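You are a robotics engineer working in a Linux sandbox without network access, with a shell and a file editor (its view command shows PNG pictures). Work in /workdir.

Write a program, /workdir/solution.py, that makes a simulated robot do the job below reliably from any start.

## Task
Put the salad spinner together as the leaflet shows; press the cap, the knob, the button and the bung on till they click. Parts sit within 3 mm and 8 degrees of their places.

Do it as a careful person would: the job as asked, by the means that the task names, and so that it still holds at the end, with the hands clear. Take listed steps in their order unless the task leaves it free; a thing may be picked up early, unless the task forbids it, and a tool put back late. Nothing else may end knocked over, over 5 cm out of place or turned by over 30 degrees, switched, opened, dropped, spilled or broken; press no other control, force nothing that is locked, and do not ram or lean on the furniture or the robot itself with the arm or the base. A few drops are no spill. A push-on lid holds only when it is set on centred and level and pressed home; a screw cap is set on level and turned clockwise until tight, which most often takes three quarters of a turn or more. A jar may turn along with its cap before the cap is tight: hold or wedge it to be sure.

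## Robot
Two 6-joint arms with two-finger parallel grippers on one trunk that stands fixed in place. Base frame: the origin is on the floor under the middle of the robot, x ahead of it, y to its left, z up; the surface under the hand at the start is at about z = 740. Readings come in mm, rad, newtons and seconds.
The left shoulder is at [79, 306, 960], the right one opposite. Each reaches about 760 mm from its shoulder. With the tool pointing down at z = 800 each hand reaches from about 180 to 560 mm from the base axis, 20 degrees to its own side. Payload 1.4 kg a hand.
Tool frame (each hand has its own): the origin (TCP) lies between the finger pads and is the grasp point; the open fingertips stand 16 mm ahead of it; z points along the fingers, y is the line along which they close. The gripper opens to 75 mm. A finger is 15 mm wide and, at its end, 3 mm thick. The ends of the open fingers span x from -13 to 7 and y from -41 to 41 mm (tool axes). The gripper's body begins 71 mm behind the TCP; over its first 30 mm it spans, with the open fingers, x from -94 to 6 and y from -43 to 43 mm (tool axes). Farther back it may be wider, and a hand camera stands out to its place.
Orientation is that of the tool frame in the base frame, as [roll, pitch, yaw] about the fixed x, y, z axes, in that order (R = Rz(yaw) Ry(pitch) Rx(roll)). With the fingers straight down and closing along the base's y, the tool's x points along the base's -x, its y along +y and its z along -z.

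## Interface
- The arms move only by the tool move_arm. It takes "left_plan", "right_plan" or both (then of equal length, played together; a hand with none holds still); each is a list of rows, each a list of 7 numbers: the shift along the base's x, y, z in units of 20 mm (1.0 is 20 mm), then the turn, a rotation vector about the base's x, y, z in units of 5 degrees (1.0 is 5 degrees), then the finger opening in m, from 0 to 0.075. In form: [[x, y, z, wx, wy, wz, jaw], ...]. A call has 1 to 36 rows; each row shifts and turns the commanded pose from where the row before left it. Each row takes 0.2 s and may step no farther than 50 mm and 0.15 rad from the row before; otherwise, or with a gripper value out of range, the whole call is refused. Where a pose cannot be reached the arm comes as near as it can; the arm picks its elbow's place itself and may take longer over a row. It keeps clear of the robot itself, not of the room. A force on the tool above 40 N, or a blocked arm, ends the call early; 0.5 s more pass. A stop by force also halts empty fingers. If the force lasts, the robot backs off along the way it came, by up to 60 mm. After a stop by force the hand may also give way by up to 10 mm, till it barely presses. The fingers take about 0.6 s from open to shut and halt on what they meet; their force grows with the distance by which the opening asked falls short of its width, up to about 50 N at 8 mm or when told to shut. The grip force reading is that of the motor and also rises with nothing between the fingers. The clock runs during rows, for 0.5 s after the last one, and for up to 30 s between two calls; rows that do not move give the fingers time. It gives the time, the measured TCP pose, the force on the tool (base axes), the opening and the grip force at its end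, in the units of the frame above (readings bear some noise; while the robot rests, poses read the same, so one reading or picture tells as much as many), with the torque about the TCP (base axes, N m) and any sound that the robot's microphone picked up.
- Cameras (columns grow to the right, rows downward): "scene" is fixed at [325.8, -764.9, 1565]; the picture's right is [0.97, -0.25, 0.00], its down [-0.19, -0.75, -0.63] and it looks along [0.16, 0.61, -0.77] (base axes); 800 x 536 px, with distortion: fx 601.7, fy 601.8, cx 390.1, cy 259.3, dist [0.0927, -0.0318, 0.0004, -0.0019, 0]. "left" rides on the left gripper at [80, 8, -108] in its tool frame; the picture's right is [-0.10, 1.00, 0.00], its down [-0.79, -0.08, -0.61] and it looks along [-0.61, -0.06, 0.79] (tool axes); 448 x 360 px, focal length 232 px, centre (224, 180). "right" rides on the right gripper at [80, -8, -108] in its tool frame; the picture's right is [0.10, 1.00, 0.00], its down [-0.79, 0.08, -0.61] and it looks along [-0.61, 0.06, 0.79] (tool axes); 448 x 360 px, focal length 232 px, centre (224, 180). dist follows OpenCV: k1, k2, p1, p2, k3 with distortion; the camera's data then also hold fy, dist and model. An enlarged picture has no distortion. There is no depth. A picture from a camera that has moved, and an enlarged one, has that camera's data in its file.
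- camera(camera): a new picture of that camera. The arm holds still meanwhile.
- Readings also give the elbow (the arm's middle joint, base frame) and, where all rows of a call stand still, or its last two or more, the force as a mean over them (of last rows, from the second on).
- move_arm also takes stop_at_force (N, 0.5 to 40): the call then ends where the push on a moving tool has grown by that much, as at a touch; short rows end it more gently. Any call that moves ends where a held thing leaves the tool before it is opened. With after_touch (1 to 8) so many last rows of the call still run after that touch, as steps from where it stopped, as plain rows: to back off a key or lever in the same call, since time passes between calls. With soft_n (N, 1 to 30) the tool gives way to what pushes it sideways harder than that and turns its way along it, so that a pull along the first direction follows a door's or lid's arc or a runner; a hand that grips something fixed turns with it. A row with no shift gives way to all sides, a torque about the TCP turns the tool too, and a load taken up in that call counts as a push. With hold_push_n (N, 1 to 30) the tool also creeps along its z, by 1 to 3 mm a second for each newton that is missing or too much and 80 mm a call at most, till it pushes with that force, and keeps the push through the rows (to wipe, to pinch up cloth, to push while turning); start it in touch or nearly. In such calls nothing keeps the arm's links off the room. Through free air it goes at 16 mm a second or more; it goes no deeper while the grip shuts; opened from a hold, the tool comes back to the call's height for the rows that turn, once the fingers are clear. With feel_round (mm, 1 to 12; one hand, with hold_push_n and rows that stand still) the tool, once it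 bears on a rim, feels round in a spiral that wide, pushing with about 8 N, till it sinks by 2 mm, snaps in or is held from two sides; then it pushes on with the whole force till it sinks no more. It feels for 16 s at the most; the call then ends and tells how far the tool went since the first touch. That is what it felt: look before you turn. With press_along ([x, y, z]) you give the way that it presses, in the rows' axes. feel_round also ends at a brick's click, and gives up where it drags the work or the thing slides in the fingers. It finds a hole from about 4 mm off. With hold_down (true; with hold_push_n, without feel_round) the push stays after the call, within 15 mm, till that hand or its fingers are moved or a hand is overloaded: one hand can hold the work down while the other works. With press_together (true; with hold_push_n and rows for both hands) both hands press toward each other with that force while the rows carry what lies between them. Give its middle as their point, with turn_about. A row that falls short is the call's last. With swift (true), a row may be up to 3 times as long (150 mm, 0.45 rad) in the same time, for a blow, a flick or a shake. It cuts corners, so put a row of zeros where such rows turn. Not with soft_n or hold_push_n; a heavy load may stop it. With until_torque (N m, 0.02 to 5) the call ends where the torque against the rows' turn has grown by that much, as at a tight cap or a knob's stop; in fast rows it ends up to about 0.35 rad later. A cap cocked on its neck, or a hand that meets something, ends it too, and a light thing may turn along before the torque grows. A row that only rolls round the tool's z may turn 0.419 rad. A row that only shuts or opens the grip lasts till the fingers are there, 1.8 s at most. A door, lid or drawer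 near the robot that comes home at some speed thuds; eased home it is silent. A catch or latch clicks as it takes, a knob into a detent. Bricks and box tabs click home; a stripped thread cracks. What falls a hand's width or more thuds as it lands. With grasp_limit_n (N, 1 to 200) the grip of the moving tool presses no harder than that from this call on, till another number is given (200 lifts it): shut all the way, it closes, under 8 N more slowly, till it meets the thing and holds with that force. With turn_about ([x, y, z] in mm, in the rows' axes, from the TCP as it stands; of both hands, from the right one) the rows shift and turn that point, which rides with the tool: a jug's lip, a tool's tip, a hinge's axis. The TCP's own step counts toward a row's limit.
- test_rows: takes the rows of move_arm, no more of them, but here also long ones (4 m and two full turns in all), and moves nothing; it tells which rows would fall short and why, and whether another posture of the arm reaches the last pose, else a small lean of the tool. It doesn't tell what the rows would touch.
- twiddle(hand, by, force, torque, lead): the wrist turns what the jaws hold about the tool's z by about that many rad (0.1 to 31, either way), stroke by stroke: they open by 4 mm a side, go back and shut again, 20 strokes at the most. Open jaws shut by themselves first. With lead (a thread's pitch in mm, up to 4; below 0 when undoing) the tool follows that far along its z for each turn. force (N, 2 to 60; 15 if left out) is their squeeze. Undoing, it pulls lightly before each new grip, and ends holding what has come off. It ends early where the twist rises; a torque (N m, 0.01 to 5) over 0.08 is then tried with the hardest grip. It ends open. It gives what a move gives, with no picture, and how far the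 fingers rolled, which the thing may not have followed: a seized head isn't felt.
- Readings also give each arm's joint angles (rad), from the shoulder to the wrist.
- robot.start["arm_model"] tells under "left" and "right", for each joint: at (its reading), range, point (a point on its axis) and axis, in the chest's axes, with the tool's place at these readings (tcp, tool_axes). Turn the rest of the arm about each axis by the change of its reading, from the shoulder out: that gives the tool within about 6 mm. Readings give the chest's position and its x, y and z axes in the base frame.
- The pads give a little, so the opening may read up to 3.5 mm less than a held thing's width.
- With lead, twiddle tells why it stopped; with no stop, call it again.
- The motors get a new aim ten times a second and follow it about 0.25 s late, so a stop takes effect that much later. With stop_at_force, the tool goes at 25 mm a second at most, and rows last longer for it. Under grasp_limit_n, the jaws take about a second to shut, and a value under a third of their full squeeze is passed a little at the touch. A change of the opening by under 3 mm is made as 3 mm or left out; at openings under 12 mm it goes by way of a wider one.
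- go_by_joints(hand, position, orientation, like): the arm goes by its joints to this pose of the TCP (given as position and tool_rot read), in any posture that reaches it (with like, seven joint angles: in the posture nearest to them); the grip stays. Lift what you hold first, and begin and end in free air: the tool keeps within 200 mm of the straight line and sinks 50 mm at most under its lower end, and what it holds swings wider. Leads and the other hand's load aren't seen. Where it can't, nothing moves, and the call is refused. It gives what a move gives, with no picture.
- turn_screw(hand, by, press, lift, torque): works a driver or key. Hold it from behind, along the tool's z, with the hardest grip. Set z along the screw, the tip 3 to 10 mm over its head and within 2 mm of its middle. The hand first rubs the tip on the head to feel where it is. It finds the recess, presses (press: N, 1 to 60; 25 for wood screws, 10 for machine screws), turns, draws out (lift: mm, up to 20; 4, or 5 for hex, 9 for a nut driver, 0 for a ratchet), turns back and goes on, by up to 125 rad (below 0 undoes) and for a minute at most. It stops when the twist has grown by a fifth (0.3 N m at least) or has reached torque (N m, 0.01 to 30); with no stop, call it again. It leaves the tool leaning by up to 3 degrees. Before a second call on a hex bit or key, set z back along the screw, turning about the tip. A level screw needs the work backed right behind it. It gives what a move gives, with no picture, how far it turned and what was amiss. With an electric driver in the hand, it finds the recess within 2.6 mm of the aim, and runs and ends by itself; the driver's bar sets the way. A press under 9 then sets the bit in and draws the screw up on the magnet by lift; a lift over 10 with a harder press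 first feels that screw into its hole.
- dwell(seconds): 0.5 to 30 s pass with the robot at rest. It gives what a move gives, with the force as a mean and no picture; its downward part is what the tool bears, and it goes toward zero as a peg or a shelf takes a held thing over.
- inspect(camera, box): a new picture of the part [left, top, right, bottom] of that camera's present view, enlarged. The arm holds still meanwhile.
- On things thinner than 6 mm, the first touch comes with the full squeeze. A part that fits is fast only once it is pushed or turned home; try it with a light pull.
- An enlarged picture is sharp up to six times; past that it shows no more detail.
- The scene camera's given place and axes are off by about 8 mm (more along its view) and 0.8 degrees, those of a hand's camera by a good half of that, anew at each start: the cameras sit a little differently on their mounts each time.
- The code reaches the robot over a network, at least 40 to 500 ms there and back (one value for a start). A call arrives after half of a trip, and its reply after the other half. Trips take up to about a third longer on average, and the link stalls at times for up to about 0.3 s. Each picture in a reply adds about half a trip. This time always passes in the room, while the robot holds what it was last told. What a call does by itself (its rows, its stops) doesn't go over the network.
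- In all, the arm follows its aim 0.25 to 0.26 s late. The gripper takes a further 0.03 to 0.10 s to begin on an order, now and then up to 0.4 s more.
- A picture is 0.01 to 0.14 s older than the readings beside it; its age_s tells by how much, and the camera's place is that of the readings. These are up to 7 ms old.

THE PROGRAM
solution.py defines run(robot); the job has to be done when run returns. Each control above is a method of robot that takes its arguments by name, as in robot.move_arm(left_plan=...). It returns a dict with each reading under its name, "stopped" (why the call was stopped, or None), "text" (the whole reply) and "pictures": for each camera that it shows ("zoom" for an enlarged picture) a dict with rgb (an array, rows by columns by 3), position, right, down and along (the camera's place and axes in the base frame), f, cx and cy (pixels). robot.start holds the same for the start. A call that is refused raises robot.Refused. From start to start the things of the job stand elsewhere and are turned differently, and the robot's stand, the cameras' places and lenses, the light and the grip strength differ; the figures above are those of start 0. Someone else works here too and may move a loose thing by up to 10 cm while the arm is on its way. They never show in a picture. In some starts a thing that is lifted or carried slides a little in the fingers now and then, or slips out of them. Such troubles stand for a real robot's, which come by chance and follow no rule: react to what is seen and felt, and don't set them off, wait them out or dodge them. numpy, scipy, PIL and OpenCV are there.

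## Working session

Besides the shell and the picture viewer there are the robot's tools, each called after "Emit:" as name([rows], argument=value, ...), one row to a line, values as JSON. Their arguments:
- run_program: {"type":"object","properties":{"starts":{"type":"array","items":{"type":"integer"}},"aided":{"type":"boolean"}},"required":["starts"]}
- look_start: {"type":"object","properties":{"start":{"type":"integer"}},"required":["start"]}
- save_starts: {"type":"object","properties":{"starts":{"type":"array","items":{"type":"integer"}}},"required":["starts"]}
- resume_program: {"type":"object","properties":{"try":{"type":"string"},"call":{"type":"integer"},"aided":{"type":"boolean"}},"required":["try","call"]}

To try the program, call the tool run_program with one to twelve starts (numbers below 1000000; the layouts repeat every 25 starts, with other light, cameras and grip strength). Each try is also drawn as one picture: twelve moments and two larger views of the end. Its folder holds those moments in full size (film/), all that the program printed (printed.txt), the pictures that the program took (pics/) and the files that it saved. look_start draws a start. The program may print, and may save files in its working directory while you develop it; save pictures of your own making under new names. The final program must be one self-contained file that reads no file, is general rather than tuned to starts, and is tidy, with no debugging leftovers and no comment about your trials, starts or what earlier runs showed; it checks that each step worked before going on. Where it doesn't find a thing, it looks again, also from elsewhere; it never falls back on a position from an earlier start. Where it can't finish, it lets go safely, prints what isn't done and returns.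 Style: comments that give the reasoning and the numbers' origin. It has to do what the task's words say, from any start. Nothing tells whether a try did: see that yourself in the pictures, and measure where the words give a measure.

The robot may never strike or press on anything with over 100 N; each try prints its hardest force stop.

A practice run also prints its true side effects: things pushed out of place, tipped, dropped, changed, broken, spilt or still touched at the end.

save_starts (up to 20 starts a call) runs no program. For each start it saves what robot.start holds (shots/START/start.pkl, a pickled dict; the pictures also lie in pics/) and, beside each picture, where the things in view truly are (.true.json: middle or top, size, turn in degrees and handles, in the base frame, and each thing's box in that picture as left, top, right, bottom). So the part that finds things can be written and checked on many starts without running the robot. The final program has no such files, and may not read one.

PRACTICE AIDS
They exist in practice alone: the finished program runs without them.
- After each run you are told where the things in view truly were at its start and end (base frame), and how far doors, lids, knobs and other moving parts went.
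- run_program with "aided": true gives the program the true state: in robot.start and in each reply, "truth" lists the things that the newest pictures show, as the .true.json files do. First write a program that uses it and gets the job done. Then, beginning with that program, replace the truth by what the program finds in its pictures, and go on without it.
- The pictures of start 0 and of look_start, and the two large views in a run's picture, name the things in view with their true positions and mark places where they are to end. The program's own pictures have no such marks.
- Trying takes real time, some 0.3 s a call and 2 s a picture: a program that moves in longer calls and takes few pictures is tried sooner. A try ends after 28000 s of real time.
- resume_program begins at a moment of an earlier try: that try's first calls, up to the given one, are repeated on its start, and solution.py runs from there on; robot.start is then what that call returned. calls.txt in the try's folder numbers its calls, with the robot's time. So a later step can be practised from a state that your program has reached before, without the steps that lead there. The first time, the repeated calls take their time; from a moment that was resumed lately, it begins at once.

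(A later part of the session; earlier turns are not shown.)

```bash
cd /workdir; cat src/80_handling.py
```

```text
# ======================================================================================
# Taking parts and fitting them
# ======================================================================================


class Seat:
    """Where a part goes: at `offset` on the pin, shaft or socket of `guide`.

    It first meets that guide `entry` mm above its seat and is clear of all at `rise`. It may
    be let go at any of `drops` above the seat, and slides down the rest of the way. If it has
    to be threaded onto something else on its way down, `upper` is its seat on that."""

    def __init__(self, part, guide, offset, entry, rise=None, drops=(0,), clicks=False, upper=None):
        self.part, self.guide, self.offset, self.upper = part, guide, pose(offset), upper
        self.entry, self.rise, self.drops, self.clicks = entry, rise or entry + 12, drops, clicks
        self.clicked = False

    @property
    def pose(self):
        return self.guide.pose @ self.offset

    def misfit(self):
        """How far the part is aside of the seat's axis and above the seat, and its slant."""
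        M = inverse(self.pose) @ self.part.pose
        return norm(M[:2, 3]), M[2, 3], tilt_of(M)

    @property
    def taken(self):
        """Whether the part sits here, well within the 3 mm and 8 degrees that the task allows."""
        aside, height, slant = self.misfit()
        return self.part.parent is self.guide and aside < 2.4 and abs(height) < 2 and slant < 5 * DEG

    def doubt(self):
        """The standard deviation of the part's place across the axis."""
        belief = self.part.belief
        J = belief.between(self.guide, self.part)[1]
        return np.sqrt(np.linalg.eigvalsh((J @ belief.cov @ J.T)[:2, :2]).max())


def leaflet(bench):
    """The seats in the leaflet's order. The heights are those at which the parts come to rest."""
    bowl, basket, plate, lid, sun, wheel, collar, knob, cap, plunger, button, bung = map(bench.part, (
        "bowl", "basket", "plate", "lid", "sun", "wheel", "collar", "knob", "cap", "plunger", "button", "bung"))
    planets = [part for part in bench.parts if part.kind == "planet"]
    return [
        Seat(basket, bowl, (0, 0, 12), 18, 103, (0, 4, 8)),
        Seat(plate, basket, (0, 0, 73), 5, 30),
        Seat(lid, bowl, (0, 0, 92.5), 7.5, 70, upper=Seat(lid, plate, (0, 0, 7.5), 58.5)),
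        Seat(sun, plate, (0, 0, 18.5), 55.5, drops=(2, 15, 30)),
        *[Seat(planet, lid, (*at, 11), 16, drops=(1, 4, 8)) for planet, at in zip(planets, PLANET_PINS)],
        Seat(wheel, plate, (0, 0, 18.5), 55.5, drops=(1, 4)),
        Seat(collar, plate, (0, 0, 55.5), 18.5, drops=(2, 6)),
        Seat(cap, plate, (0, 0, 65), 9, clicks=True),
        Seat(knob, wheel, (CRANK_X, 0, 25), 16, clicks=True),
        Seat(plunger, lid, (BRAKE_X, 0, 11), 14, drops=(2, 5)),
        Seat(button, lid, (BRAKE_X, 0, 17), 8, clicks=True),
        Seat(bung, lid, (BUNG_X, 0, 13), 6, clicks=True),
    ]


def take(bench, part, carry):
    """Picks the part up with the carry's grip, looking again as the hand comes nearer."""
    arm, grip = carry.arm, carry.grip
    bench.park(bench.other(arm))
    gap = min((9, 6.5, LEAST_GAP), key=lambda gap: carry.source.obstacles.crowding(
        part.pose @ carry.take, grip.width + 2 * gap, (0, 15)) - 0.2 * gap)
    arm.jaw = grip.width + 2 * gap
    over = max(put(part.pose, part.shape.cloud)[:, 2].max() + 30 - (part.pose @ carry.take)[2, 3], 25)
    bench.travel(arm, arm.truly(lifted(arm, part.pose @ carry.take, over)))
    bench.take_bearings(bench.shoot(arm.camera), [part])
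    if not sum(len(bench.look_at(camera, [part], part.middle, part.shape.size + margin))
               for camera, margin in ((arm.camera, 12), (bench.scene, 20))):
        part.lose()
        raise Trouble(f"the {part.name} is not where it was")
    goal = part.pose @ carry.take
    if not np.isfinite(strain(arm, goal)) or carry.source.obstacles.gaps(goal, hand_pieces(round(arm.jaw))).min() < -1.5:
        raise Trouble(f"the {part.name} lies otherwise than it seemed, and needs another grip")
    bench.glide(arm, raised(goal, 11))
    if not bench.look_at(arm.camera, [part], part.middle, part.shape.size + 8):
        part.lose()
        raise Trouble(f"the {part.name} is not between the fingers")
    bench.glide(arm, raised(part.pose @ carry.take, 4), 6)
    bench.glide(arm, part.pose @ carry.take, 4, within=1.0, tries=4)
    DEV.note("at grasp, off", step_to(part.pose @ carry.take, arm.pose) / spread(1, 1))  # dev
    # The fingers centre the part between them; along them it stays where it was seen.
    held = inverse(carry.take)
    centre = put(inverse(arm.pose) @ part.pose @ carry.take, PAD) - PAD
    held[[0, 2], 3] += centre[[0, 2]]
    bench.set_jaw(arm, 0)
    if abs(arm.width - grip.width + 1) > 3 or arm.width < 0.8:  # the pads give by a mm or so
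        bench.set_jaw(arm, max(grip.width, arm.width) + 2 * LEAST_GAP)
        bench.lift(arm, over)
        part.loosen()
        raise Trouble(f"the fingers did not get the {part.name}")
    part.reset(held, spread((1.2, 0.4, 1.2), (1.5, 3, 1.5)), arm)
    arm.load = part
    bench.lift(arm, carry.source.rise - 3, 8)
    check_load(bench, arm)
    DEV.note("in hand", step_to(part.local, inverse(carry.take)) / spread(1, 1))  # dev
    if (put(part.local @ carry.take, PAD) - PAD)[2] > 5:
        raise Trouble(f"the {part.name} has slid to the fingertips")


def check_load(bench, arm):
    """Measures how the part sits in the fingers; on the way it may have slid."""
    part = arm.load
    part.loosen(0.7)
    view = bench.shoot(arm.camera, part.middle, part.shape.size + 14)
    if not bench.measure(view, part):
        part.loosen(2.5)
        if not bench.measure(view, part) + len(bench.look_at(bench.scene, [part], part.middle, part.shape.size + 25)):
            raise Trouble(f"the {part.name} is not to be seen in the fingers")


def put_by(bench, arm, goal):
    """Sets the held part down on the table or a board, in this pose."""
    part = arm.load
    with contextlib.suppress(Trouble):
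        bench.park(bench.other(arm))
    bench.travel(arm, arm.truly(lifted(arm, goal @ inverse(part.local), 22)))
    bench.take_bearings(bench.shoot(arm.camera), [part])
    with contextlib.suppress(Trouble):  # it has to be set down in any case
        check_load(bench, arm)
    tool = goal @ inverse(part.local)
    # If the part has slid up, the fingertips would reach the table before it does.
    tool = raised(tool, max(0, 1 - bench.obstacles(bench.parts).gaps(tool, hand_pieces(round(arm.width)))[1, :4].min()))
    bench.glide(arm, raised(tool, 5), 6)
    bench.glide(arm, raised(tool, -1), 3, within=1.5, tries=2)  # the joints give, so a mm too far is a soft touch
    arm.load = None
    part.attach(None)
    bench.set_jaw(arm, arm.width + 2 * LEAST_GAP + 1)
    part.doubt(spread(2, 3))
    bench.lift(arm, 30)
    if bench.look_at(arm.camera, [part], part.middle, part.shape.size + 15):
        settle(bench, part)
    else:
        part.lose()


class Fitting:
    """One go at setting the held part on its seat."""

    def __init__(self, bench, seat, carry):
        self.bench, self.seat, self.carry, self.arm, self.part = bench, seat, carry, carry.arm, seat.part
        self.cameras, self.clicks = [self.arm.camera, bench.scene], bench.clicks

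    @property
    def height(self):
        return self.seat.misfit()[1]

    @property
    def clicked(self):
        return self.bench.clicks > self.clicks

    def tool(self, height):
        """The tool's pose with the part at this height, turned about its axis as was planned."""
        return raised(self.seat.pose @ self.carry.leave @ inverse(self.carry.take) @ inverse(self.part.local), height)

    def look(self):
        """Measures the part and its guide from all cameras at hand; gives what was seen."""
        seat, lid = self.seat, self.bench.part("lid")
        things = list(dict.fromkeys(([lid] if lid.parent else []) + [seat.guide, self.part]))
        mouth = (self.part.middle + put(seat.pose, UP * seat.entry)) / 2 if self.arm.load else self.part.middle
        seen = {thing for camera in self.cameras
                for thing in self.bench.look_at(camera, things, mouth, self.part.shape.size + 18)}
        DEV.at("seen", seat)  # dev
        return seen

    def call_helper(self):
        """Brings the other hand's camera round, to look across this one's line of sight. From
        30 degrees above, both rims and walls show."""
        helper, part = self.bench.other(self.arm), self.part
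        points, sight = put(part.pose, part.shape.cloud[::7] * 1.05), unit(part.middle - self.arm.camera.pose[:3, 3])
        if helper.camera not in self.cameras and self.bench.bring_camera(helper, points, 30 * DEG, part, [sight]):
            self.cameras.append(helper.camera)

    def steer(self, height, pace=4):
        """Moves the part towards this height on its seat's axis. Gives the step asked of the
        tool, less what it went: the joints' springs hold that much more than before."""
        part, T, before = self.part.pose, self.seat.pose, self.arm.read
        turn = np.cross(part[:3, 2], T[:3, 2])
        if norm(turn) < 1.0 * DEG:  # the wrist's friction would swallow so small a turn
            turn[:] = 0
        step = lever(self.arm.pose[:3, 3] - part[:3, 3]) @ np.r_[put(T, UP * height) - part[:3, 3], turn]
        self.bench.nudge(self.arm, step, pace)
        DEV.at(f"steer {height:.1f}", self.seat)  # dev
        return step - step_to(self.arm.read, before)

    def push(self, goal, force, stride):
        """Goes down the axis in strides until the part is at the goal height, clicks or pushes
        back with this force. Gives the stored step, whose reverse takes the push off."""
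        stored = np.zeros(6)
        for _ in range(30):
            # The springs take about a mm for each newton, which tells a push even where friction hides it.
            if self.height < goal or self.arm.force[2] > force or stored[2] < -force or self.clicked:
                break
            stored += self.steer(max(self.height - stride, goal - 0.7))
        return stored

    def ease(self):
        """Takes the push off."""
        for _ in range(4):
            if self.arm.force[2] > 3.5:
                self.bench.nudge(self.arm, UP * np.clip(self.arm.force[2] / 2.5, 1.5, 6))

    def jostled(self):
        """Looks again after a touch, which may have moved the part in the fingers, or the work."""
        self.part.loosen(0.5)
        self.seat.guide.loosen(0.4)
        self.look()

    def approach(self):
        """Brings the part over its seat, stopping above all else to see that nothing has moved."""
        bench, seat, arm, part = self.bench, self.seat, self.arm, self.part
        top = bench.obstacles([part]).points[:, 2].max()
        high = max(seat.rise, top + 10 - seat.pose[2, 3])
        bench.travel(arm, arm.truly(lifted(arm, self.tool(0), high)))
        check_work(bench, self.cameras)
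        check_load(bench, arm)
        lowest = self.tool(self.carry.drop)
        gap = bench.obstacles([part]).gaps(lowest, hand_pieces(round(arm.width))).min()
        if gap < -2 or not np.isfinite(strain(arm, lowest)):
            raise Trouble(f"the {part.name} has to be gripped anew")
        if norm(step_to(self.tool(high), arm.pose)[:2]) > 20:
            bench.travel(arm, arm.truly(lifted(arm, self.tool(0), high)))
        self.steer(self.height)
        self.look()

    def enter(self):
        """Feeds the part onto its guide."""
        seat, bench = self.seat, self.bench
        inside = max(seat.entry - 5, 1.5)
        for attempt in range(5):
            stored = self.push(seat.entry + 5, 7, 20 if self.part.shape.large else 12)
            if self.height > seat.entry + 7:  # it has met something on the way down
                bench.nudge(self.arm, UP * 4 - stored[:3])
                self.jostled()
                self.steer(self.height)
                continue
            self.look()
            if attempt or seat.doubt() > 0.4:
                self.call_helper()
                self.look()
            self.steer(seat.entry + 2.5)
            if len(self.look() & {self.part, seat.guide}) < 2 and seat.doubt() > 0.7:
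                raise Trouble(f"the {self.part.name} or its place is not to be seen")
            for _ in range(3):
                if seat.misfit()[0] > 0.8:
                    self.steer(seat.entry + 2)
            stored = self.push(inside, 7, 2)
            if self.height > inside and not self.clicked:
                self.jostled()
                if seat.clicks and seat.misfit()[0] < 0.7:  # a tight fit resists from the first
                    stored += self.push(inside, 14, 2)
                    self.jostled()
                if self.height > seat.entry - 2 and attempt % 2:
                    bench.nudge(self.arm, -stored)
                    bench.drive(self.arm, [self.arm.read], hold_push_n=5, feel_round=3, press_along=[0, 0, -1])
                    stored[:] = 0
                    self.jostled()
            if self.clicked or self.height < seat.entry - 2.5 and seat.misfit()[0] < 2:
                return
            DEV.note("ENTRY FAILED")  # dev
            bench.nudge(self.arm, UP * 4 - stored[:3])
        raise Trouble(f"the {self.part.name} does not go onto its place")

    def lower(self):
        """Takes the part down its guide, to where it is to be let go."""
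        goal = self.carry.drop + 1
        for _ in range(3):
            self.push(goal, 7, 7)
            if self.height < goal and self.arm.force[2] < 4.5:
                return
            self.ease()
            self.jostled()
            if self.height < goal + 1:
                return
            DEV.note("CAUGHT")  # dev
            self.steer(min(self.height + 6, self.seat.entry + 2))
            self.steer(self.height)

    def press_home(self):
        """The clicks come at about 10 N; 25 N leaves room under the 40 N at which the arm backs off."""
        for _ in range(2):
            self.push(-7, 25, 2.5)
            self.ease()
            if self.clicked:
                self.seat.clicked = True
                return
            self.jostled()

    def check(self, drop):
        """Sees where the part has come to rest, having been let go so far above its seat."""
        seat, part = self.seat, self.part
        spin = about(2, yaw_of(inverse(seat.pose) @ part.pose))
        seat.guide.loosen(0.4)
        part.known = True
        for height, sigma in (0, spread((0.4, 0.4, 1.5), (0.7, 0.7, 3))), (drop / 2, spread((1.5, 1.5, 3 + drop / 3), 4)):
            part.reset(raised(seat.offset, height) @ spin, sigma, seat.guide)
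            if part in self.look() and seat.taken:
                part.reset(seat.offset @ about(2, yaw_of(part.local)), spread(0.35, (0.5, 0.5, 1)), seat.guide)
                if seat.upper:  # the shaft now stands in the middle of the lid's hole, with 0.7 mm of play
                    seat.upper.guide.doubt(spread((1.5, 1.5, 0), 0))
                    M, J = self.bench.belief.between(part, seat.upper.guide)
                    self.bench.belief.learn(J[:2], np.eye(2) / 0.4 ** 2, -M[:2, 3] / 0.4 ** 2)
                return
            self.call_helper()
        if part not in self.look():
            part.lose()
        if not seat.taken:
            raise Trouble(f"the {part.name} has not come to rest in its place")

    def run(self):
        bench, seat, arm, carry = self.bench, self.seat, self.arm, self.carry
        try:
            self.approach()
            for self.seat in filter(None, (seat.upper, seat)):
                self.enter()
            checkpoint(bench, "on_" + self.part.kind)  # dev
            if seat.clicks:
                self.press_home()
            else:
                self.lower()
        except Trouble:
            self.seat = seat
            if arm.load and self.height < seat.rise and seat.misfit()[0] < 15:
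                self.steer(seat.rise)
            if arm.load or seat.misfit()[0] > 6:
                raise
        # It has been let go on its guide, or has slipped out right over it.
        drop, arm.load = max(self.height, 0), None
        self.part.attach(seat.guide)
        bench.set_jaw(arm, carry.grip.width + 2 * LEAST_GAP - 1)
        with contextlib.suppress(Trouble):
            bench.lift(arm, max(seat.rise - drop + 5, 15))
        self.check(drop)
```

```bash
cd /workdir; cat src/90_job.py; cat src/60_bench.py
```

```text
# ======================================================================================
# The job
# ======================================================================================


def free_hands(bench, carry):
    """After a mishap: sets down what a hand still holds, where it came from, and lifts the hands clear."""
    for arm in bench.arms:
        if arm.load:
            try:
                put_by(bench, arm, carry.source.pose)
            except Trouble:
                if arm.load:
                    raise
        if bench.obstacles().gaps(arm.pose, hand_pieces(round(arm.width))).min() < 8:
            if arm.jaw == 0 and arm.width > 0.8:
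                bench.set_jaw(arm, arm.width + 2 * LEAST_GAP)
            with contextlib.suppress(Trouble):
                bench.lift(arm, 30)


def make_room(bench):
    """The spinner would bar the way to parts that lie close behind the bowl. Where that is so,
    the bowl is first set nearer, on the table between the boards."""
    bowl, poses = bench.part("bowl"), {}
    poses[bowl] = np.eye(4)
    for seat in leaflet(bench):
        poses[seat.part] = poses[seat.guide] @ seat.offset
    spinner = np.vstack([put(poses[part], part.shape.cloud) for part in map(bench.part, ("bowl", "lid", "wheel"))])
    behind = [part for part in bench.parts if part.known and not part.shape.large
              and norm(part.middle - bowl.middle) < 260 and part.middle[0] > bowl.middle[0]]
    boards = bench.obstacles().boards

    def hindrance(at):
        return sum(taking_cost(bench.arms, part, Obstacles([spinner + at], boards), 25) for part in behind)

    here = bowl.pose[:3, 3]
    best, least = here, hindrance(here) - 4  # a small gain is not worth the move
    DEV.note("hindrance here", least + 4, [part.name for part in behind])  # dev
    if least > 2 * len(behind):
        obstacles = bench.obstacles([bowl])
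        spots = free_spots(bowl, obstacles)
        # Nearer than 370 mm, the hands would lack room between the spinner and the trunk.
        spots = spots[(spots[:, 2] == TABLE_Z) & (spots[:, 0] > 370) & (spots[:, 3] > 14), :3]
        for shift in itertools.product((-45, -120), (-50, 0, 50)) if len(spots) else ():
            at = spots[np.argmin(norm(spots[:, :2] - here[:2] - shift))]
            cost = hindrance(at) + norm(at - here) / 60
            DEV.note("hindrance", at, cost)  # dev
            if cost < least:
                best, least = at, cost
    return None if best is here else pose(best)


def move_bowl(bench):
    bowl = bench.part("bowl")
    for _ in range(4):
        carry = None
        try:
            if not search(bench, [bowl]):
                raise Trouble("the bowl is not to be seen")
            if (goal := make_room(bench)) is None:
                return
            obstacles = bench.obstacles([bowl])
            carry = Carry(bench.arms, "bowl", Station(bowl.pose, obstacles, 14), Station(goal, obstacles))
            if not carry:
                return
            take(bench, bowl, carry)
            put_by(bench, carry.arm, goal @ carry.leave @ inverse(carry.take))
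            if bowl.known:
                return
        except Trouble as trouble:
            print(f"Moving the bowl: {trouble}.")
            DEV.note("TROUBLE", trouble)  # dev
            free_hands(bench, carry)


def mount(bench, seat):
    """Gets one part onto its seat. A go that only puts it by for a better grip is no failure."""
    part, failures = seat.part, 0
    for _ in range(12):
        carry = None
        try:
            if not search(bench, [part]):
                failures += 2
                raise Trouble(f"the {part.name} is nowhere to be seen")
            aside, height, _ = seat.misfit()
            # A part that hangs on its guide has to be drawn straight off it.
            obstacles, on_guide = bench.obstacles([part]), aside < 8 and height > -5
            source = Station(part.pose, obstacles, max(25, seat.rise - height + 3) if on_guide else 25)
            target = Station(seat.pose, obstacles, seat.rise, seat.drops)
            carry = plan_carry(bench.arms, part, source, target)
            DEV.planned(part, carry, target)  # dev
            take(bench, part, carry)
            if carry.target is not target:
                put_by(bench, carry.arm, carry.target.pose @ carry.leave @ inverse(carry.take))
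                continue
            Fitting(bench, seat, carry).run()
            return
        except (Trouble, bench.robot.Refused) as trouble:
            print(f"Fitting the {part.name}: {trouble}.")
            DEV.note("TROUBLE", trouble)  # dev
            free_hands(bench, carry)
            failures += 1
            if failures > 5:
                break
    raise Trouble(f"the {part.name} could not be fitted")


def run(robot):
    bench = Bench(robot)
    first = 0  # dev
    if RESUME: bench, first = restore(robot, RESUME)  # dev
    seats = leaflet(bench)
    try:
        if not RESUME:  # dev
         survey(bench)
        DEV.truth(bench)  # dev
        if not first:  # dev
         checkpoint(bench, "room", 0)  # dev
         move_bowl(bench)
        for seat in seats:
            if seats.index(seat) < first - 1: continue  # dev
            checkpoint(bench, seat.part.kind, seats.index(seat) + 1)  # dev
            mount(bench, seat)
            DEV.truth(bench, seat.part)  # dev
    except Trouble as trouble:
        print(f"Giving up: {trouble}.")
    for arm in bench.arms:
        with contextlib.suppress(Trouble):
            bench.park(arm)
    missing = [seat.part.name for seat in seats if not seat.taken or seat.clicks and not seat.clicked]
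    print("Not fitted: " + ", ".join(missing) + "." if missing else "The salad spinner is put together.")
    DEV.flush()  # dev

# ======================================================================================
# Moving and looking
# ======================================================================================


def rows_through(arm, poses):
    return [[*map(float, step_to(b, a) / spread(20, 5)), arm.jaw / 1000] for a, b in itertools.pairwise(poses)]


def shortfall(reply):
    """By how many mm a row falls short at the worst; a turn counts as at the hand's length."""
    found = re.findall(r"short by ([\d.]+) mm and ([\d.]+) rad", reply["text"])
    return max([float(mm) + 100 * float(rad) for mm, rad in found], default=0.0)


class Bench:
    """The robot and all that is known of its workplace."""

    def __init__(self, robot):
        self.robot, self.belief = robot, Belief()
        self.arms = [Arm(self.belief, side, robot.start) for side in ARM_BASE]
        # The scene camera's stated place is off by about 8 mm and 0.8 degrees.
        self.scene = Camera(self.belief, "scene", robot.start["pictures"]["scene"], spread(10, 1))
        self.boards = [Thing(self.belief, "board") for _ in range(2)]
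        self.parts = [Thing(self.belief, kind) for kind in SHAPES for _ in range(3 if kind == "planet" else 1)]
        self.clicks = 0  # how many have been heard

    def part(self, kind):
        return next(part for part in self.parts if part.kind == kind)

    def other(self, arm):
        return self.arms[1 - self.arms.index(arm)]

    def ask(self, control, **arguments):
        reply = getattr(self.robot, control)(**arguments)
        DEV.asked(self, control, arguments, reply)  # dev
        self.clicks += bool(re.search("heard:.*(snap|click)", reply["text"]))
        for arm in self.arms:
            if arm.side + "_position" in reply:
                arm.take_reading(reply)
            elif arguments.get("camera") == arm.side:  # a picture's place tells how far the arm has crept
                picture, = reply["pictures"].values()
                arm.take_pose(stated_pose(picture) @ inverse(arm.camera.mount))
        return reply

    def obstacles(self, without=(), arms=()):
        clouds = [put(part.pose, part.shape.cloud) for part in self.parts if part.known and part not in without]
        return Obstacles(clouds + [body_points(arm) for arm in arms],
                         [inverse(board.pose) for board in self.boards if board.known])

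    def ground(self, points, without=None):
        """The height at which something would come to lie there: on the table, a board or a large part."""
        heights = self.obstacles(self.parts).floor(points)
        for part in self.parts:
            if part.known and part.shape.large and part is not without:
                heights = np.maximum(heights, part.pose[2, 3] + part.shape.top(points - part.pose[:3, 3]))
        return heights

    def in_area(self, points):
        """Which points lie where the things are. The table's front edge runs just before the boards."""
        if not self.boards[0].known:
            return np.ones(points.shape[:-1], bool)
        corners = np.vstack([put(board.pose, np.array(BOARD.lines)[:, 0]) for board in self.boards])
        return np.all((points > corners.min(0) - (25, 150, np.inf)) & (points < corners.max(0) + (90, 150, np.inf)), -1)

    # ---------------------------------------------------------------------- moving

    def drive(self, arm, poses, pace=30, rest=0, **options):
        """Takes the tool from its present reading through these, by up to pace mm a row, and
        then stands still for rest rows. Gives the last reply."""
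        poses = [arm.read, *poses]
        steps = np.array([step_to(b, a) for a, b in itertools.pairwise(poses)])
        marks = np.r_[0, np.cumsum(np.maximum(norm(steps[:, :3]) / pace, norm(steps[:, 3:]) / 0.13) + 1e-6)]
        count = int(np.ceil(marks[-1]))
        times = np.linspace(0, marks[-1], count + 1)[1:]
        if count > 3:  # the first and the last row go at a third of the pace
            times = np.interp(np.arange(1, count + 3), [0, 1, count + 1, count + 2],
                              [0, 1 / 3, marks[-1] - 1 / 3, marks[-1]])
        legs = np.minimum(np.searchsorted(marks, times), len(steps)) - 1
        poses = [arm.read] + [nudged(poses[i], steps[i] * (t - marks[i]) / (marks[i + 1] - marks[i]))
                              for i, t in zip(legs, times)]
        rows = rows_through(arm, poses + poses[-1:] * rest)
        for first in range(0, len(rows), 36):
            reply = self.ask("move_arm", **{arm.side + "_plan": rows[first:first + 36]}, **options)
            if arm.load and (arm.width < 0.8 or "left the tool" in reply["text"]):
                part, arm.load = arm.load, None
                part.lose()
                raise Trouble(f"the {part.name} slipped out of the fingers")
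            if reply["stopped"] and not options or shortfall(reply) > 6:
                raise Trouble(f"the {arm.side} arm was stopped: {reply['stopped'] or 'out of reach'}")
        return reply

    def nudge(self, arm, step, pace=4, **options):
        return self.drive(arm, [nudged(arm.read, np.pad(step, (0, 6 - len(step))))], pace, **options)

    def travel(self, arm, goal, without=()):
        """Goes to a true tool pose, over whatever is in the way."""
        path = path_to(arm, goal, self.obstacles([arm.load, *without], [self.other(arm)]))
        poses = [tool_at(arm.side, q) for q in path]
        trial = rows_through(arm, [arm.read] + poses[::-(len(poses) // 12 + 1)][::-1])
        if shortfall(self.ask("test_rows", **{arm.side + "_plan": trial})) > 6:
            raise Trouble(f"the {arm.side} arm cannot go that way")
        self.drive(arm, poses, 28 if arm.load else 42, rest=1)

    def bring_camera(self, arm, points, dip, thing=None, besides=()):
        """Takes an empty hand to where its camera sees these points (of that thing) well.
        Gives the view from there, or None if it cannot get to any such place."""
        arm.jaw, obstacles = 75, self.obstacles()
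        # The other hand needs room to go down with its part, and up again.
        obstacles.points = np.vstack([obstacles.points, *(body_points(self.other(arm)) + UP * z for z in (-45, 0, 45))])
        for goal in viewpoints(arm, points, obstacles, self.cover(arm.camera, thing), dip, besides):
            with contextlib.suppress(Trouble):
                self.travel(arm, goal)
                view = self.shoot(arm.camera)
                self.take_bearings(view, [thing])
                return view
        return None

    def glide(self, arm, goal, pace=12, within=0.0, tries=1):
        """Goes straight to a true tool pose nearby. Friction leaves the arm a mm or two off,
        so each further try adds what is still missing."""
        for _ in range(tries):
            step = step_to(goal, arm.pose)
            if norm(step[:3]) < within and norm(step[3:]) < 1.2 * DEG * within:
                break
            self.nudge(arm, step, pace)

    def lift(self, arm, height, pace=10):
        self.drive(arm, [tool_at(arm.side, lifted(arm, arm.pose, h)) for h in (height / 2, height)], pace)

    def set_jaw(self, arm, opening, **options):
        arm.jaw = float(np.clip(opening, 0, 75))
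        self.drive(arm, [arm.read], rest=1, **options)

    def park(self, arm, other_first=True):
        """Swings the arm out to its side, where it hides nothing and is in nobody's way."""
        way = np.sign(ARM_BASE[arm.side][1]) * 85 * DEG
        goal = pose(ARM_BASE[arm.side]) @ about(2, way) @ pose((260, 0, 45)) @ leaning(0, 10 * DEG)
        try:
            if norm(step_to(goal, arm.pose)[:3]) > 50:
                self.travel(arm, goal)
        except Trouble:
            if not other_first or self.other(arm).load:
                raise
            self.park(self.other(arm), False)
            self.park(arm, False)

    # ---------------------------------------------------------------------- looking

    def shoot(self, camera, point=None, radius=None):
        """A picture; given a point, an enlarged one that holds this many mm around it."""
        if point is not None:
            x, y, z = put(inverse(camera.pose), point)
            k1, k2 = camera.distortion[:2]
            ray = np.array([x, y]) / max(z, 20)
            middle = camera.centre + camera.f * ray * (1 + k1 * ray @ ray + k2 * (ray @ ray) ** 2)
            # Enlarged pictures gain nothing past six times.
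            share = max(2 * radius * camera.f / max(z, 20) * np.sqrt(1 + ray @ ray) / camera.extent[1], 1 / 6)
            if share < 0.85:
                half = camera.extent * share / 2
                middle = np.clip(middle, half, camera.extent - half)
                window = [int(round(v)) for v in (*(middle - half), *(middle + half))]
                return View(camera, self.ask("inspect", camera=camera.name, box=window)["pictures"]["zoom"])
        return View(camera, self.ask("camera", camera=camera.name)["pictures"][camera.name])

    def cover(self, camera, thing=None):
        """Gives hidden(eye, points): which points the hands and the other parts hide from an eye."""
        covers = [(part.pose, part.shape, {}) for part in self.parts if part.known and part is not thing]
        for arm in self.arms:
            own = camera is arm.camera
            covers += [(arm.pose, piece, {"margin": 1 if own else 2})
                       for piece in hand_pieces(round(arm.width))[:5 if own else None]]
            if not own:
                covers += [(T, ARM_LINK, {"margin": 5}) for T in links_at(arm.side, arm.q)[1:3]]
        covers = [(inverse(T), put(T, shape.middle), shape, more) for T, shape, more in covers]

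        def hidden(eye, points):
            hit, rays, far = np.zeros(len(points), bool), unit(points - eye), norm(points - eye)
            for back, middle, shape, more in covers:
                along = np.clip(rays @ (middle - eye), 0, far)
                near = ~hit & (norm(eye + rays * along[:, None] - middle) < shape.size + 5)
                if near.any():
                    hit[near] = shape.blocks(put(back, points[near]), put(back, eye), **more)
            return hit
        return hidden

    def fit(self, view, thing, thorough=False):
        M, J = self.belief.between(view.camera, thing)
        eye, hidden = view.camera.pose, self.cover(view.camera, thing)
        fit = Fit(view, thing.shape, M, J @ self.belief.cov @ J.T,
                  lambda points: hidden(eye[:3, 3], put(eye, points)), thorough=thorough)
        fit.J = J
        return fit

    def measure(self, view, thing):
        """Learns from where the thing is in this view; tells whether it was seen there."""
        fit = self.fit(view, thing)
        if fit.count >= 30 and (fit.match < 0.7 or fit.surprise > 10):
            # Perhaps it has been nudged: that is believed if it explains the picture better.
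            before = self.belief.cov.copy()
            thing.loosen()
            if view.camera.parent:
                view.camera.parent.loosen()
            again = self.fit(view, thing, thorough=True)
            if again.good and again.match - fit.match > 0.07 - 0.004 * fit.surprise:
                fit = again
                fit.loose = True  # dev
            else:
                self.belief.cov = before
        DEV.fitted(self, view, thing, fit)  # dev
        if fit.good:
            self.belief.learn(fit.J, fit.info, fit.pull)
        return fit.good

    def look_at(self, camera, things, point, radius):
        """Measures these things in one enlarged picture; gives those that were seen."""
        view = self.shoot(camera, point, radius)
        return [thing for thing in things if self.measure(view, thing)]

    def take_bearings(self, view, without=()):
        """Measures the large parts in a view, which fixes where its camera truly is."""
        large = [part for part in self.parts if part.known and part.shape.large and part not in without
                 and view.shows(put(inverse(view.camera.pose), part.middle), -40)]
        large.sort(key=lambda part: -unit(put(inverse(view.camera.pose), part.middle))[2])
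        return sum(self.measure(view, part) for part in large)

    def check_fingers(self, arm):
        """Measures where the camera sits on the hand, by the open fingers in its picture.
        Gives the number of pictures in which that worked."""
        good = 0
        for view in self.shoot(arm.camera), self.shoot(arm.camera, put(arm.pose, (-12, 0, 0)), 48):
            M, J = self.belief.between(arm.camera, arm)
            fit = Fit(view, finger_edges(arm.width), M, J @ self.belief.cov @ J.T, nothing_hidden, thorough=True)
            DEV.fitted(self, view, None, fit)  # dev
            if fit.good and fit.match > 0.66:  # more than one finger alone could give
                self.belief.learn(J, fit.info, fit.pull)
                good += 1
        return good
```

```bash
cd /workdir; cat src/10_geometry.py src/30_belief.py
```

```text
import contextlib
import functools
import itertools
import re

import cv2
import numpy as np
from scipy.spatial import ConvexHull, cKDTree
from scipy.spatial.transform import Rotation

# ======================================================================================
# Poses (4 x 4 matrices; mm and rad) and the arms' kinematics
# ======================================================================================

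UP = np.array([0.0, 0.0, 1.0])
DEG = np.pi / 180


class Trouble(Exception):
    """A step did not work out; the caller may try again."""


def norm(v):
    return np.linalg.norm(v, axis=-1)


def unit(v):
    v = np.asarray(v, float)
    return v / (norm(v)[..., None] + 1e-12)


def wrap(angle):
    return (angle + np.pi) % (2 * np.pi) - np.pi


def skew(v):
    return np.array([[0, -v[2], v[1]], [v[2], 0, -v[0]], [-v[1], v[0], 0]])


def rotation(vector):
    return cv2.Rodrigues(np.array(vector, float))[0]


def rotation_vector(R):
    return Rotation.from_matrix(R).as_rotvec()


def pose(position=(0, 0, 0), R=None):
    T = np.eye(4)
    T[:3, 3] = position
    if R is not None:
        T[:3, :3] = R
    return T


def about(axis, angle):
    """The pose, or stack of poses, that turns about axis 0, 1 or 2."""
    T = np.tile(np.eye(4), np.shape(angle) + (1, 1))
    i, j = (axis + 1) % 3, (axis + 2) % 3
    T[..., i, i] = T[..., j, j] = np.cos(angle)
    T[..., j, i] = np.sin(angle)
    T[..., i, j] = -np.sin(angle)
    return T


def inverse(T):
    return np.linalg.inv(T)


def put(T, points):
    return np.asarray(points, float) @ T[:3, :3].T + T[:3, 3]


def raised(T, height):
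    return pose(UP * height) @ T


def nudged(T, step):
    """T shifted by step[:3] and turned about its own origin by step[3:]."""
    return pose(T[:3, 3] + step[:3], rotation(step[3:]) @ T[:3, :3])


def step_to(goal, T):
    """The step that nudges T into goal."""
    return np.r_[goal[:3, 3] - T[:3, 3], rotation_vector(goal[:3, :3] @ T[:3, :3].T)]


def lever(offset):
    """Carries a small motion (shift, turn) of a body over to the point at this offset."""
    A = np.eye(6)
    A[:3, 3:] = -skew(offset)
    return A


def both(R):
    """Turns the shift and the turn of a small motion into other axes."""
    return np.kron(np.eye(2), R)


def tilt_of(T):
    return np.arccos(np.clip(T[2, 2], -1, 1))


def yaw_of(T):
    return np.arctan2(T[1, 0], T[0, 0])


def towards(axis):
    """The shortest turn that takes the z axis into this one."""
    side = np.cross(UP, axis)
    side = unit(side) if norm(side) > 1e-6 else np.array([1.0, 0, 0])
    return rotation(side * np.arccos(np.clip(axis[2], -1, 1)))


def leaning(heading, lean):
    """A tool that points down, leaning with its fingers along heading, the camera behind."""
    return about(2, heading) @ about(1, np.pi - lean)


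# Lengths and ranges are those of robot.start["arm_model"]. The joints as counted here:
# azimuth, shoulder, elbow bend, wrist pitch, wrist swing, roll.
ARM_BASE = {"left": np.array([60.0, 300, 960]), "right": np.array([60.0, -300, 960])}
SHOULDER_OUT, UPPER_ARM, FOREARM, FOREARM_KINK, WRIST_LINK = 20.0, 264.0, 252.2, 0.2402, 74.0
TCP_FROM_WRIST = np.array([44.0, 0, 165.5])
# The least bend keeps the arm 5 mm short of straight, where it could not correct its reach.
JOINT_LOW = np.array([-2.0, -1.536, 0.28, -1.536, -1.3, -2.059])
JOINT_HIGH = np.array([2.0, 2.059, 2.81, 1.536, 1.3, 2.059])


def joints_for(side, T, least_bend=0.0):
    """Joint angles for a tool pose or a stack of them. Beyond reach, the arm points that way."""
    wrist = T[..., :3, 3] - T[..., :3, :3] @ TCP_FROM_WRIST - ARM_BASE[side]
    azimuth = np.arctan2(wrist[..., 1], wrist[..., 0])
    local = about(2, -azimuth) @ T
    pitch = np.arctan2(local[..., 0, 2], local[..., 2, 2]) % (2 * np.pi)
    swing = -np.arcsin(np.clip(local[..., 1, 2], -1, 1))
    roll = np.arctan2(local[..., 1, 0], local[..., 1, 1])
    out = norm(wrist[..., :2]) - SHOULDER_OUT - WRIST_LINK * np.sin(pitch)
    up = wrist[..., 2] - WRIST_LINK * np.cos(pitch)
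    cosine = (out ** 2 + up ** 2 - UPPER_ARM ** 2 - FOREARM ** 2) / (2 * UPPER_ARM * FOREARM)
    bend = np.arccos(np.clip(cosine, -1, np.cos(least_bend)))
    shoulder = np.arctan2(out, up) - np.arctan2(FOREARM * np.sin(bend),
                                                UPPER_ARM + FOREARM * np.cos(bend))
    return np.stack([azimuth, shoulder, bend, pitch - shoulder - bend - FOREARM_KINK, swing, roll], -1)


def links_at(side, q):
    """The frames after each of the six joints, and last the tool's."""
    T, frames = pose(ARM_BASE[side]), []
    offsets = [(0, 0, 0), (SHOULDER_OUT, 0, 0), UP * UPPER_ARM, UP * FOREARM, UP * WRIST_LINK, (0, 0, 0)]
    for offset, axis, angle in zip(offsets, (2, 1, 1, 1, 0, 2), q + [0, 0, 0, FOREARM_KINK, 0, 0]):
        T = T @ pose(offset) @ about(axis, angle)
        frames.append(T)
    return frames + [T @ pose(TCP_FROM_WRIST)]


def tool_at(side, q):
    return links_at(side, q)[-1]


def joint_effects(side, q):
    """The tool's small motion (shift, turn) for each joint's."""
    *links, tool = links_at(side, q)
    axes = np.array([T[:3, axis] for T, axis in zip(links, (2, 1, 1, 1, 0, 2))])
    return np.c_[np.cross(axes, tool[:3, 3] - np.array(links)[:, :3, 3]), axes].T

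# ======================================================================================
# What is believed of the cameras, arms and things: one Kalman filter over them all
# ======================================================================================


def spread(shift, turn):
    """Standard deviations of a pose, from mm and degrees (each one figure or three)."""
    return np.r_[np.broadcast_to(shift, 3), np.broadcast_to(turn, 3) * DEG]


class Belief:
    """The joint covariance of the errors of all members."""

    def __init__(self):
        self.cov, self.members = np.zeros((0, 0)), []

    def join(self, member, sigma):
        start = len(self.cov)
        self.cov = np.pad(self.cov, (0, len(sigma)))
        self.members.append(member)
        slot = slice(start, len(self.cov))
        self.cov[slot, slot] = np.diag(np.square(sigma))
        return slot

    def fade(self, slot, keep, sigma):
        """Keeps a share of what is known of these errors, and adds fresh ones."""
        self.cov[slot] *= np.reshape(keep, (-1, 1))
        self.cov[:, slot] *= keep
        self.cov[slot, slot] += np.diag(np.square(sigma))

    def learn(self, J, info, pull):
        """Takes in a measurement of J @ errors, as its information and information @ value."""
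        gain = self.cov @ J.T @ inverse(np.eye(len(J)) + info @ J @ self.cov @ J.T)
        self.cov -= gain @ info @ J @ self.cov
        self.cov = (self.cov + self.cov.T) / 2
        for member in self.members:
            member.correct((gain @ pull)[member.slot])

    def between(self, origin, frame):
        """The frame's pose in origin's, and how that depends on the errors."""
        (A, JA), (B, JB) = origin.frame(), frame.frame()
        return inverse(A) @ B, both(A[:3, :3].T) @ (JB - lever(B[:3, 3] - A[:3, 3]) @ JA)


class Frame:
    """An uncertain pose, relative to a parent or to the room."""

    def __init__(self, belief, local, sigma, parent=None):
        self.belief, self.local, self.parent = belief, local, parent
        self.slot = belief.join(self, sigma)

    @property
    def pose(self):
        return self.parent.pose @ self.local if self.parent else self.local

    def frame(self):
        """The pose in the room, and its small motion for each error in the belief."""
        P, J = self.parent.frame() if self.parent else (np.eye(4), np.zeros((6, len(self.belief.cov))))
        J = lever(P[:3, :3] @ self.local[:3, 3]) @ J
        J[:, self.slot] += both(P[:3, :3])
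        return P @ self.local, J

    def correct(self, step):
        self.local = nudged(self.local, step)

    def attach(self, parent):
        """Lets it ride on another parent from where it is."""
        self.local, J = self.belief.between(parent, self) if parent else self.frame()
        self.parent = parent
        self.belief.cov[self.slot] = J @ self.belief.cov
        self.belief.cov[:, self.slot] = self.belief.cov @ J.T

    def doubt(self, sigma):
        """It may have moved by so much, in its parent's axes."""
        self.belief.fade(self.slot, 1.0, sigma)

    def reset(self, local, sigma, parent=None):
        self.local, self.parent = local, parent
        self.belief.fade(self.slot, 0.0, sigma)


class Thing(Frame):
    def __init__(self, belief, kind, name=None):
        super().__init__(belief, np.eye(4), np.zeros(6))
        self.kind, self.name, self.shape = kind, name or kind, SHAPES.get(kind, BOARD)
        self.known = False  # whether its pose means anything

    @property
    def middle(self):
        return put(self.pose, self.shape.middle)

    def rides_on(self, frame):
        return self is frame or isinstance(self.parent, Thing) and self.parent.rides_on(frame)

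    def lose(self):
        """It is no longer where it was thought to be; that place is kept as a hint."""
        self.attach(None)
        self.known = False

    def loosen(self, share=1.0):
        """Allows that it, and what it rides on, has been nudged."""
        if isinstance(self.parent, Arm):  # the pads hold it along y, but let it slide and swivel
            self.doubt(share * spread((2, 0.3, 2), (1.5, 6, 1.5)))
        elif self.parent:  # on its guide it has a few tenths of play, and spins
            self.doubt(share * spread((0.5, 0.5, 1), (0.7, 0.7, 7)))
        else:
            self.doubt(share * spread((2.5, 2.5, 0.3), (0.3, 0.3, 4)))
        if self.parent:
            self.parent.loosen(share)


def stated_pose(picture):
    axes = np.c_[picture["right"], picture["down"], picture["along"]]
    return pose(picture["position"], Rotation.from_matrix(axes).as_matrix())


class Camera(Frame):
    def __init__(self, belief, name, picture, sigma, arm=None):
        self.mount = inverse(arm.read) @ stated_pose(picture) if arm else stated_pose(picture)
        super().__init__(belief, self.mount, sigma, arm)
        self.name, self.f, self.centre = name, picture["f"], np.array([picture["cx"], picture["cy"]])
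        self.extent = np.array(picture["rgb"].shape[1::-1])
        self.distortion = np.array(picture.get("dist", np.zeros(5)), float)


class Arm:
    """An arm's readings, and the model of where its tool truly is.

    The truth differs from the readings by an offset in each joint, a sag that grows with
    the joint's lever arm, gear play, a shift of the arm's base, a shift of the fingers on
    the flange, and a small rest that changes as the arm travels. The sizes below are those
    that the hand cameras show when they look at the same things from many postures."""

    OFFSET, SAG, PLAY, BASE, FLANGE, REST = (slice(0, 6), slice(6, 12), slice(12, 18),
                                             slice(18, 21), slice(21, 24), slice(24, 30))
    BACKLASH = np.array([0.08, 0, 0, 0, 0.12, 0.07]) * DEG
    PLAY_SIGMA = np.array([0.04, 0.02, 0.02, 0.04, 0.06, 0.05]) * DEG
    REST_SIGMA = spread(0.7, 0.13)

    def __init__(self, belief, side, start):
        self.belief, self.side, self.errors = belief, side, np.zeros(30)
        self.slot = belief.join(self, np.r_[
            np.array([0.4, 1, 1.7, 2.5, 1.2, 1.7]) * DEG, np.array([0, 0.6, 1.2, 0.8, 0.8, 0]) * DEG,
            self.PLAY_SIGMA, [9, 6, 6], [1, 0.7, 1], self.REST_SIGMA])
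        self.read, self.lash, self.load = None, np.zeros(6), None
        self.take_reading(start)
        self.jaw = 75.0  # the opening asked for
        # The hand cameras sit some 4 mm and 0.4 degrees off their stated mounts.
        self.camera = Camera(belief, side, start["pictures"][side], spread(4.5, 0.4), self)

    def take_reading(self, reply):
        self.width, self.force = reply[self.side + "_width"], np.array(reply[self.side + "_contact_force"])
        self.take_pose(pose(reply[self.side + "_position"],
                            Rotation.from_euler("xyz", reply[self.side + "_tool_rot"]).as_matrix()))

    def take_pose(self, read):
        q = joints_for(self.side, read)
        if self.read is not None:
            self.lash = np.clip(self.lash - (q - self.q), -self.BACKLASH, self.BACKLASH)
            step = step_to(read, self.read)
            self.forget(self.PLAY, np.maximum(np.abs(q - self.q) - 0.001, 0) / 0.006, self.PLAY_SIGMA)
            self.forget(self.REST, np.full(6, norm(step[:3]) / 200 + norm(step[3:]) / 0.8), self.REST_SIGMA)
        self.read, self.q = read, q
        self.correct(0)

    def forget(self, part, travel, sigma):
        keep = np.exp(-travel)
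        self.errors[part] *= keep
        start = self.slot.start
        self.belief.fade(slice(start + part.start, start + part.stop), keep, sigma * np.sqrt(1 - keep ** 2))

    def loosen(self, share=1.0):
        """Allows that the tool is farther off than the model has it, as under a push."""
        self.belief.fade(slice(self.slot.start + self.REST.start, self.slot.stop), 1.0, 3 * share * self.REST_SIGMA)

    def correct(self, step):
        self.errors += step
        self.effects = joint_effects(self.side, self.q)
        # Lever arms of the hand's weight, which acts near the wrist, in units of its reach.
        weight = lever(self.read[:3, :3] @ [-30, 0, -120]) @ self.effects
        self.levers = weight[2] / [1, 400, 400, 120, 60, 1]
        e = self.errors
        self.bias = e[self.OFFSET] + e[self.SAG] * self.levers + e[self.PLAY] + self.lash
        self.pose = nudged(self.truly(self.q), e[self.REST])

    def truly(self, q):
        """The tool's true pose when the joints read q."""
        return pose(self.errors[self.BASE]) @ tool_at(self.side, q + self.bias) @ pose(self.errors[self.FLANGE])

    def joints(self, T, least_bend=0.0):
        """The joints' readings at a true tool pose, or at a stack of them."""
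        T = pose(-self.errors[self.BASE]) @ T @ pose(-self.errors[self.FLANGE])
        return joints_for(self.side, T, least_bend) - self.bias

    def frame(self):
        J = np.zeros((6, len(self.belief.cov)))
        J[:, self.slot] = np.c_[self.effects, self.effects * self.levers, self.effects, np.eye(6, 3),
                                both(self.pose[:3, :3])[:, :3], np.eye(6)]
        return self.pose, J
```

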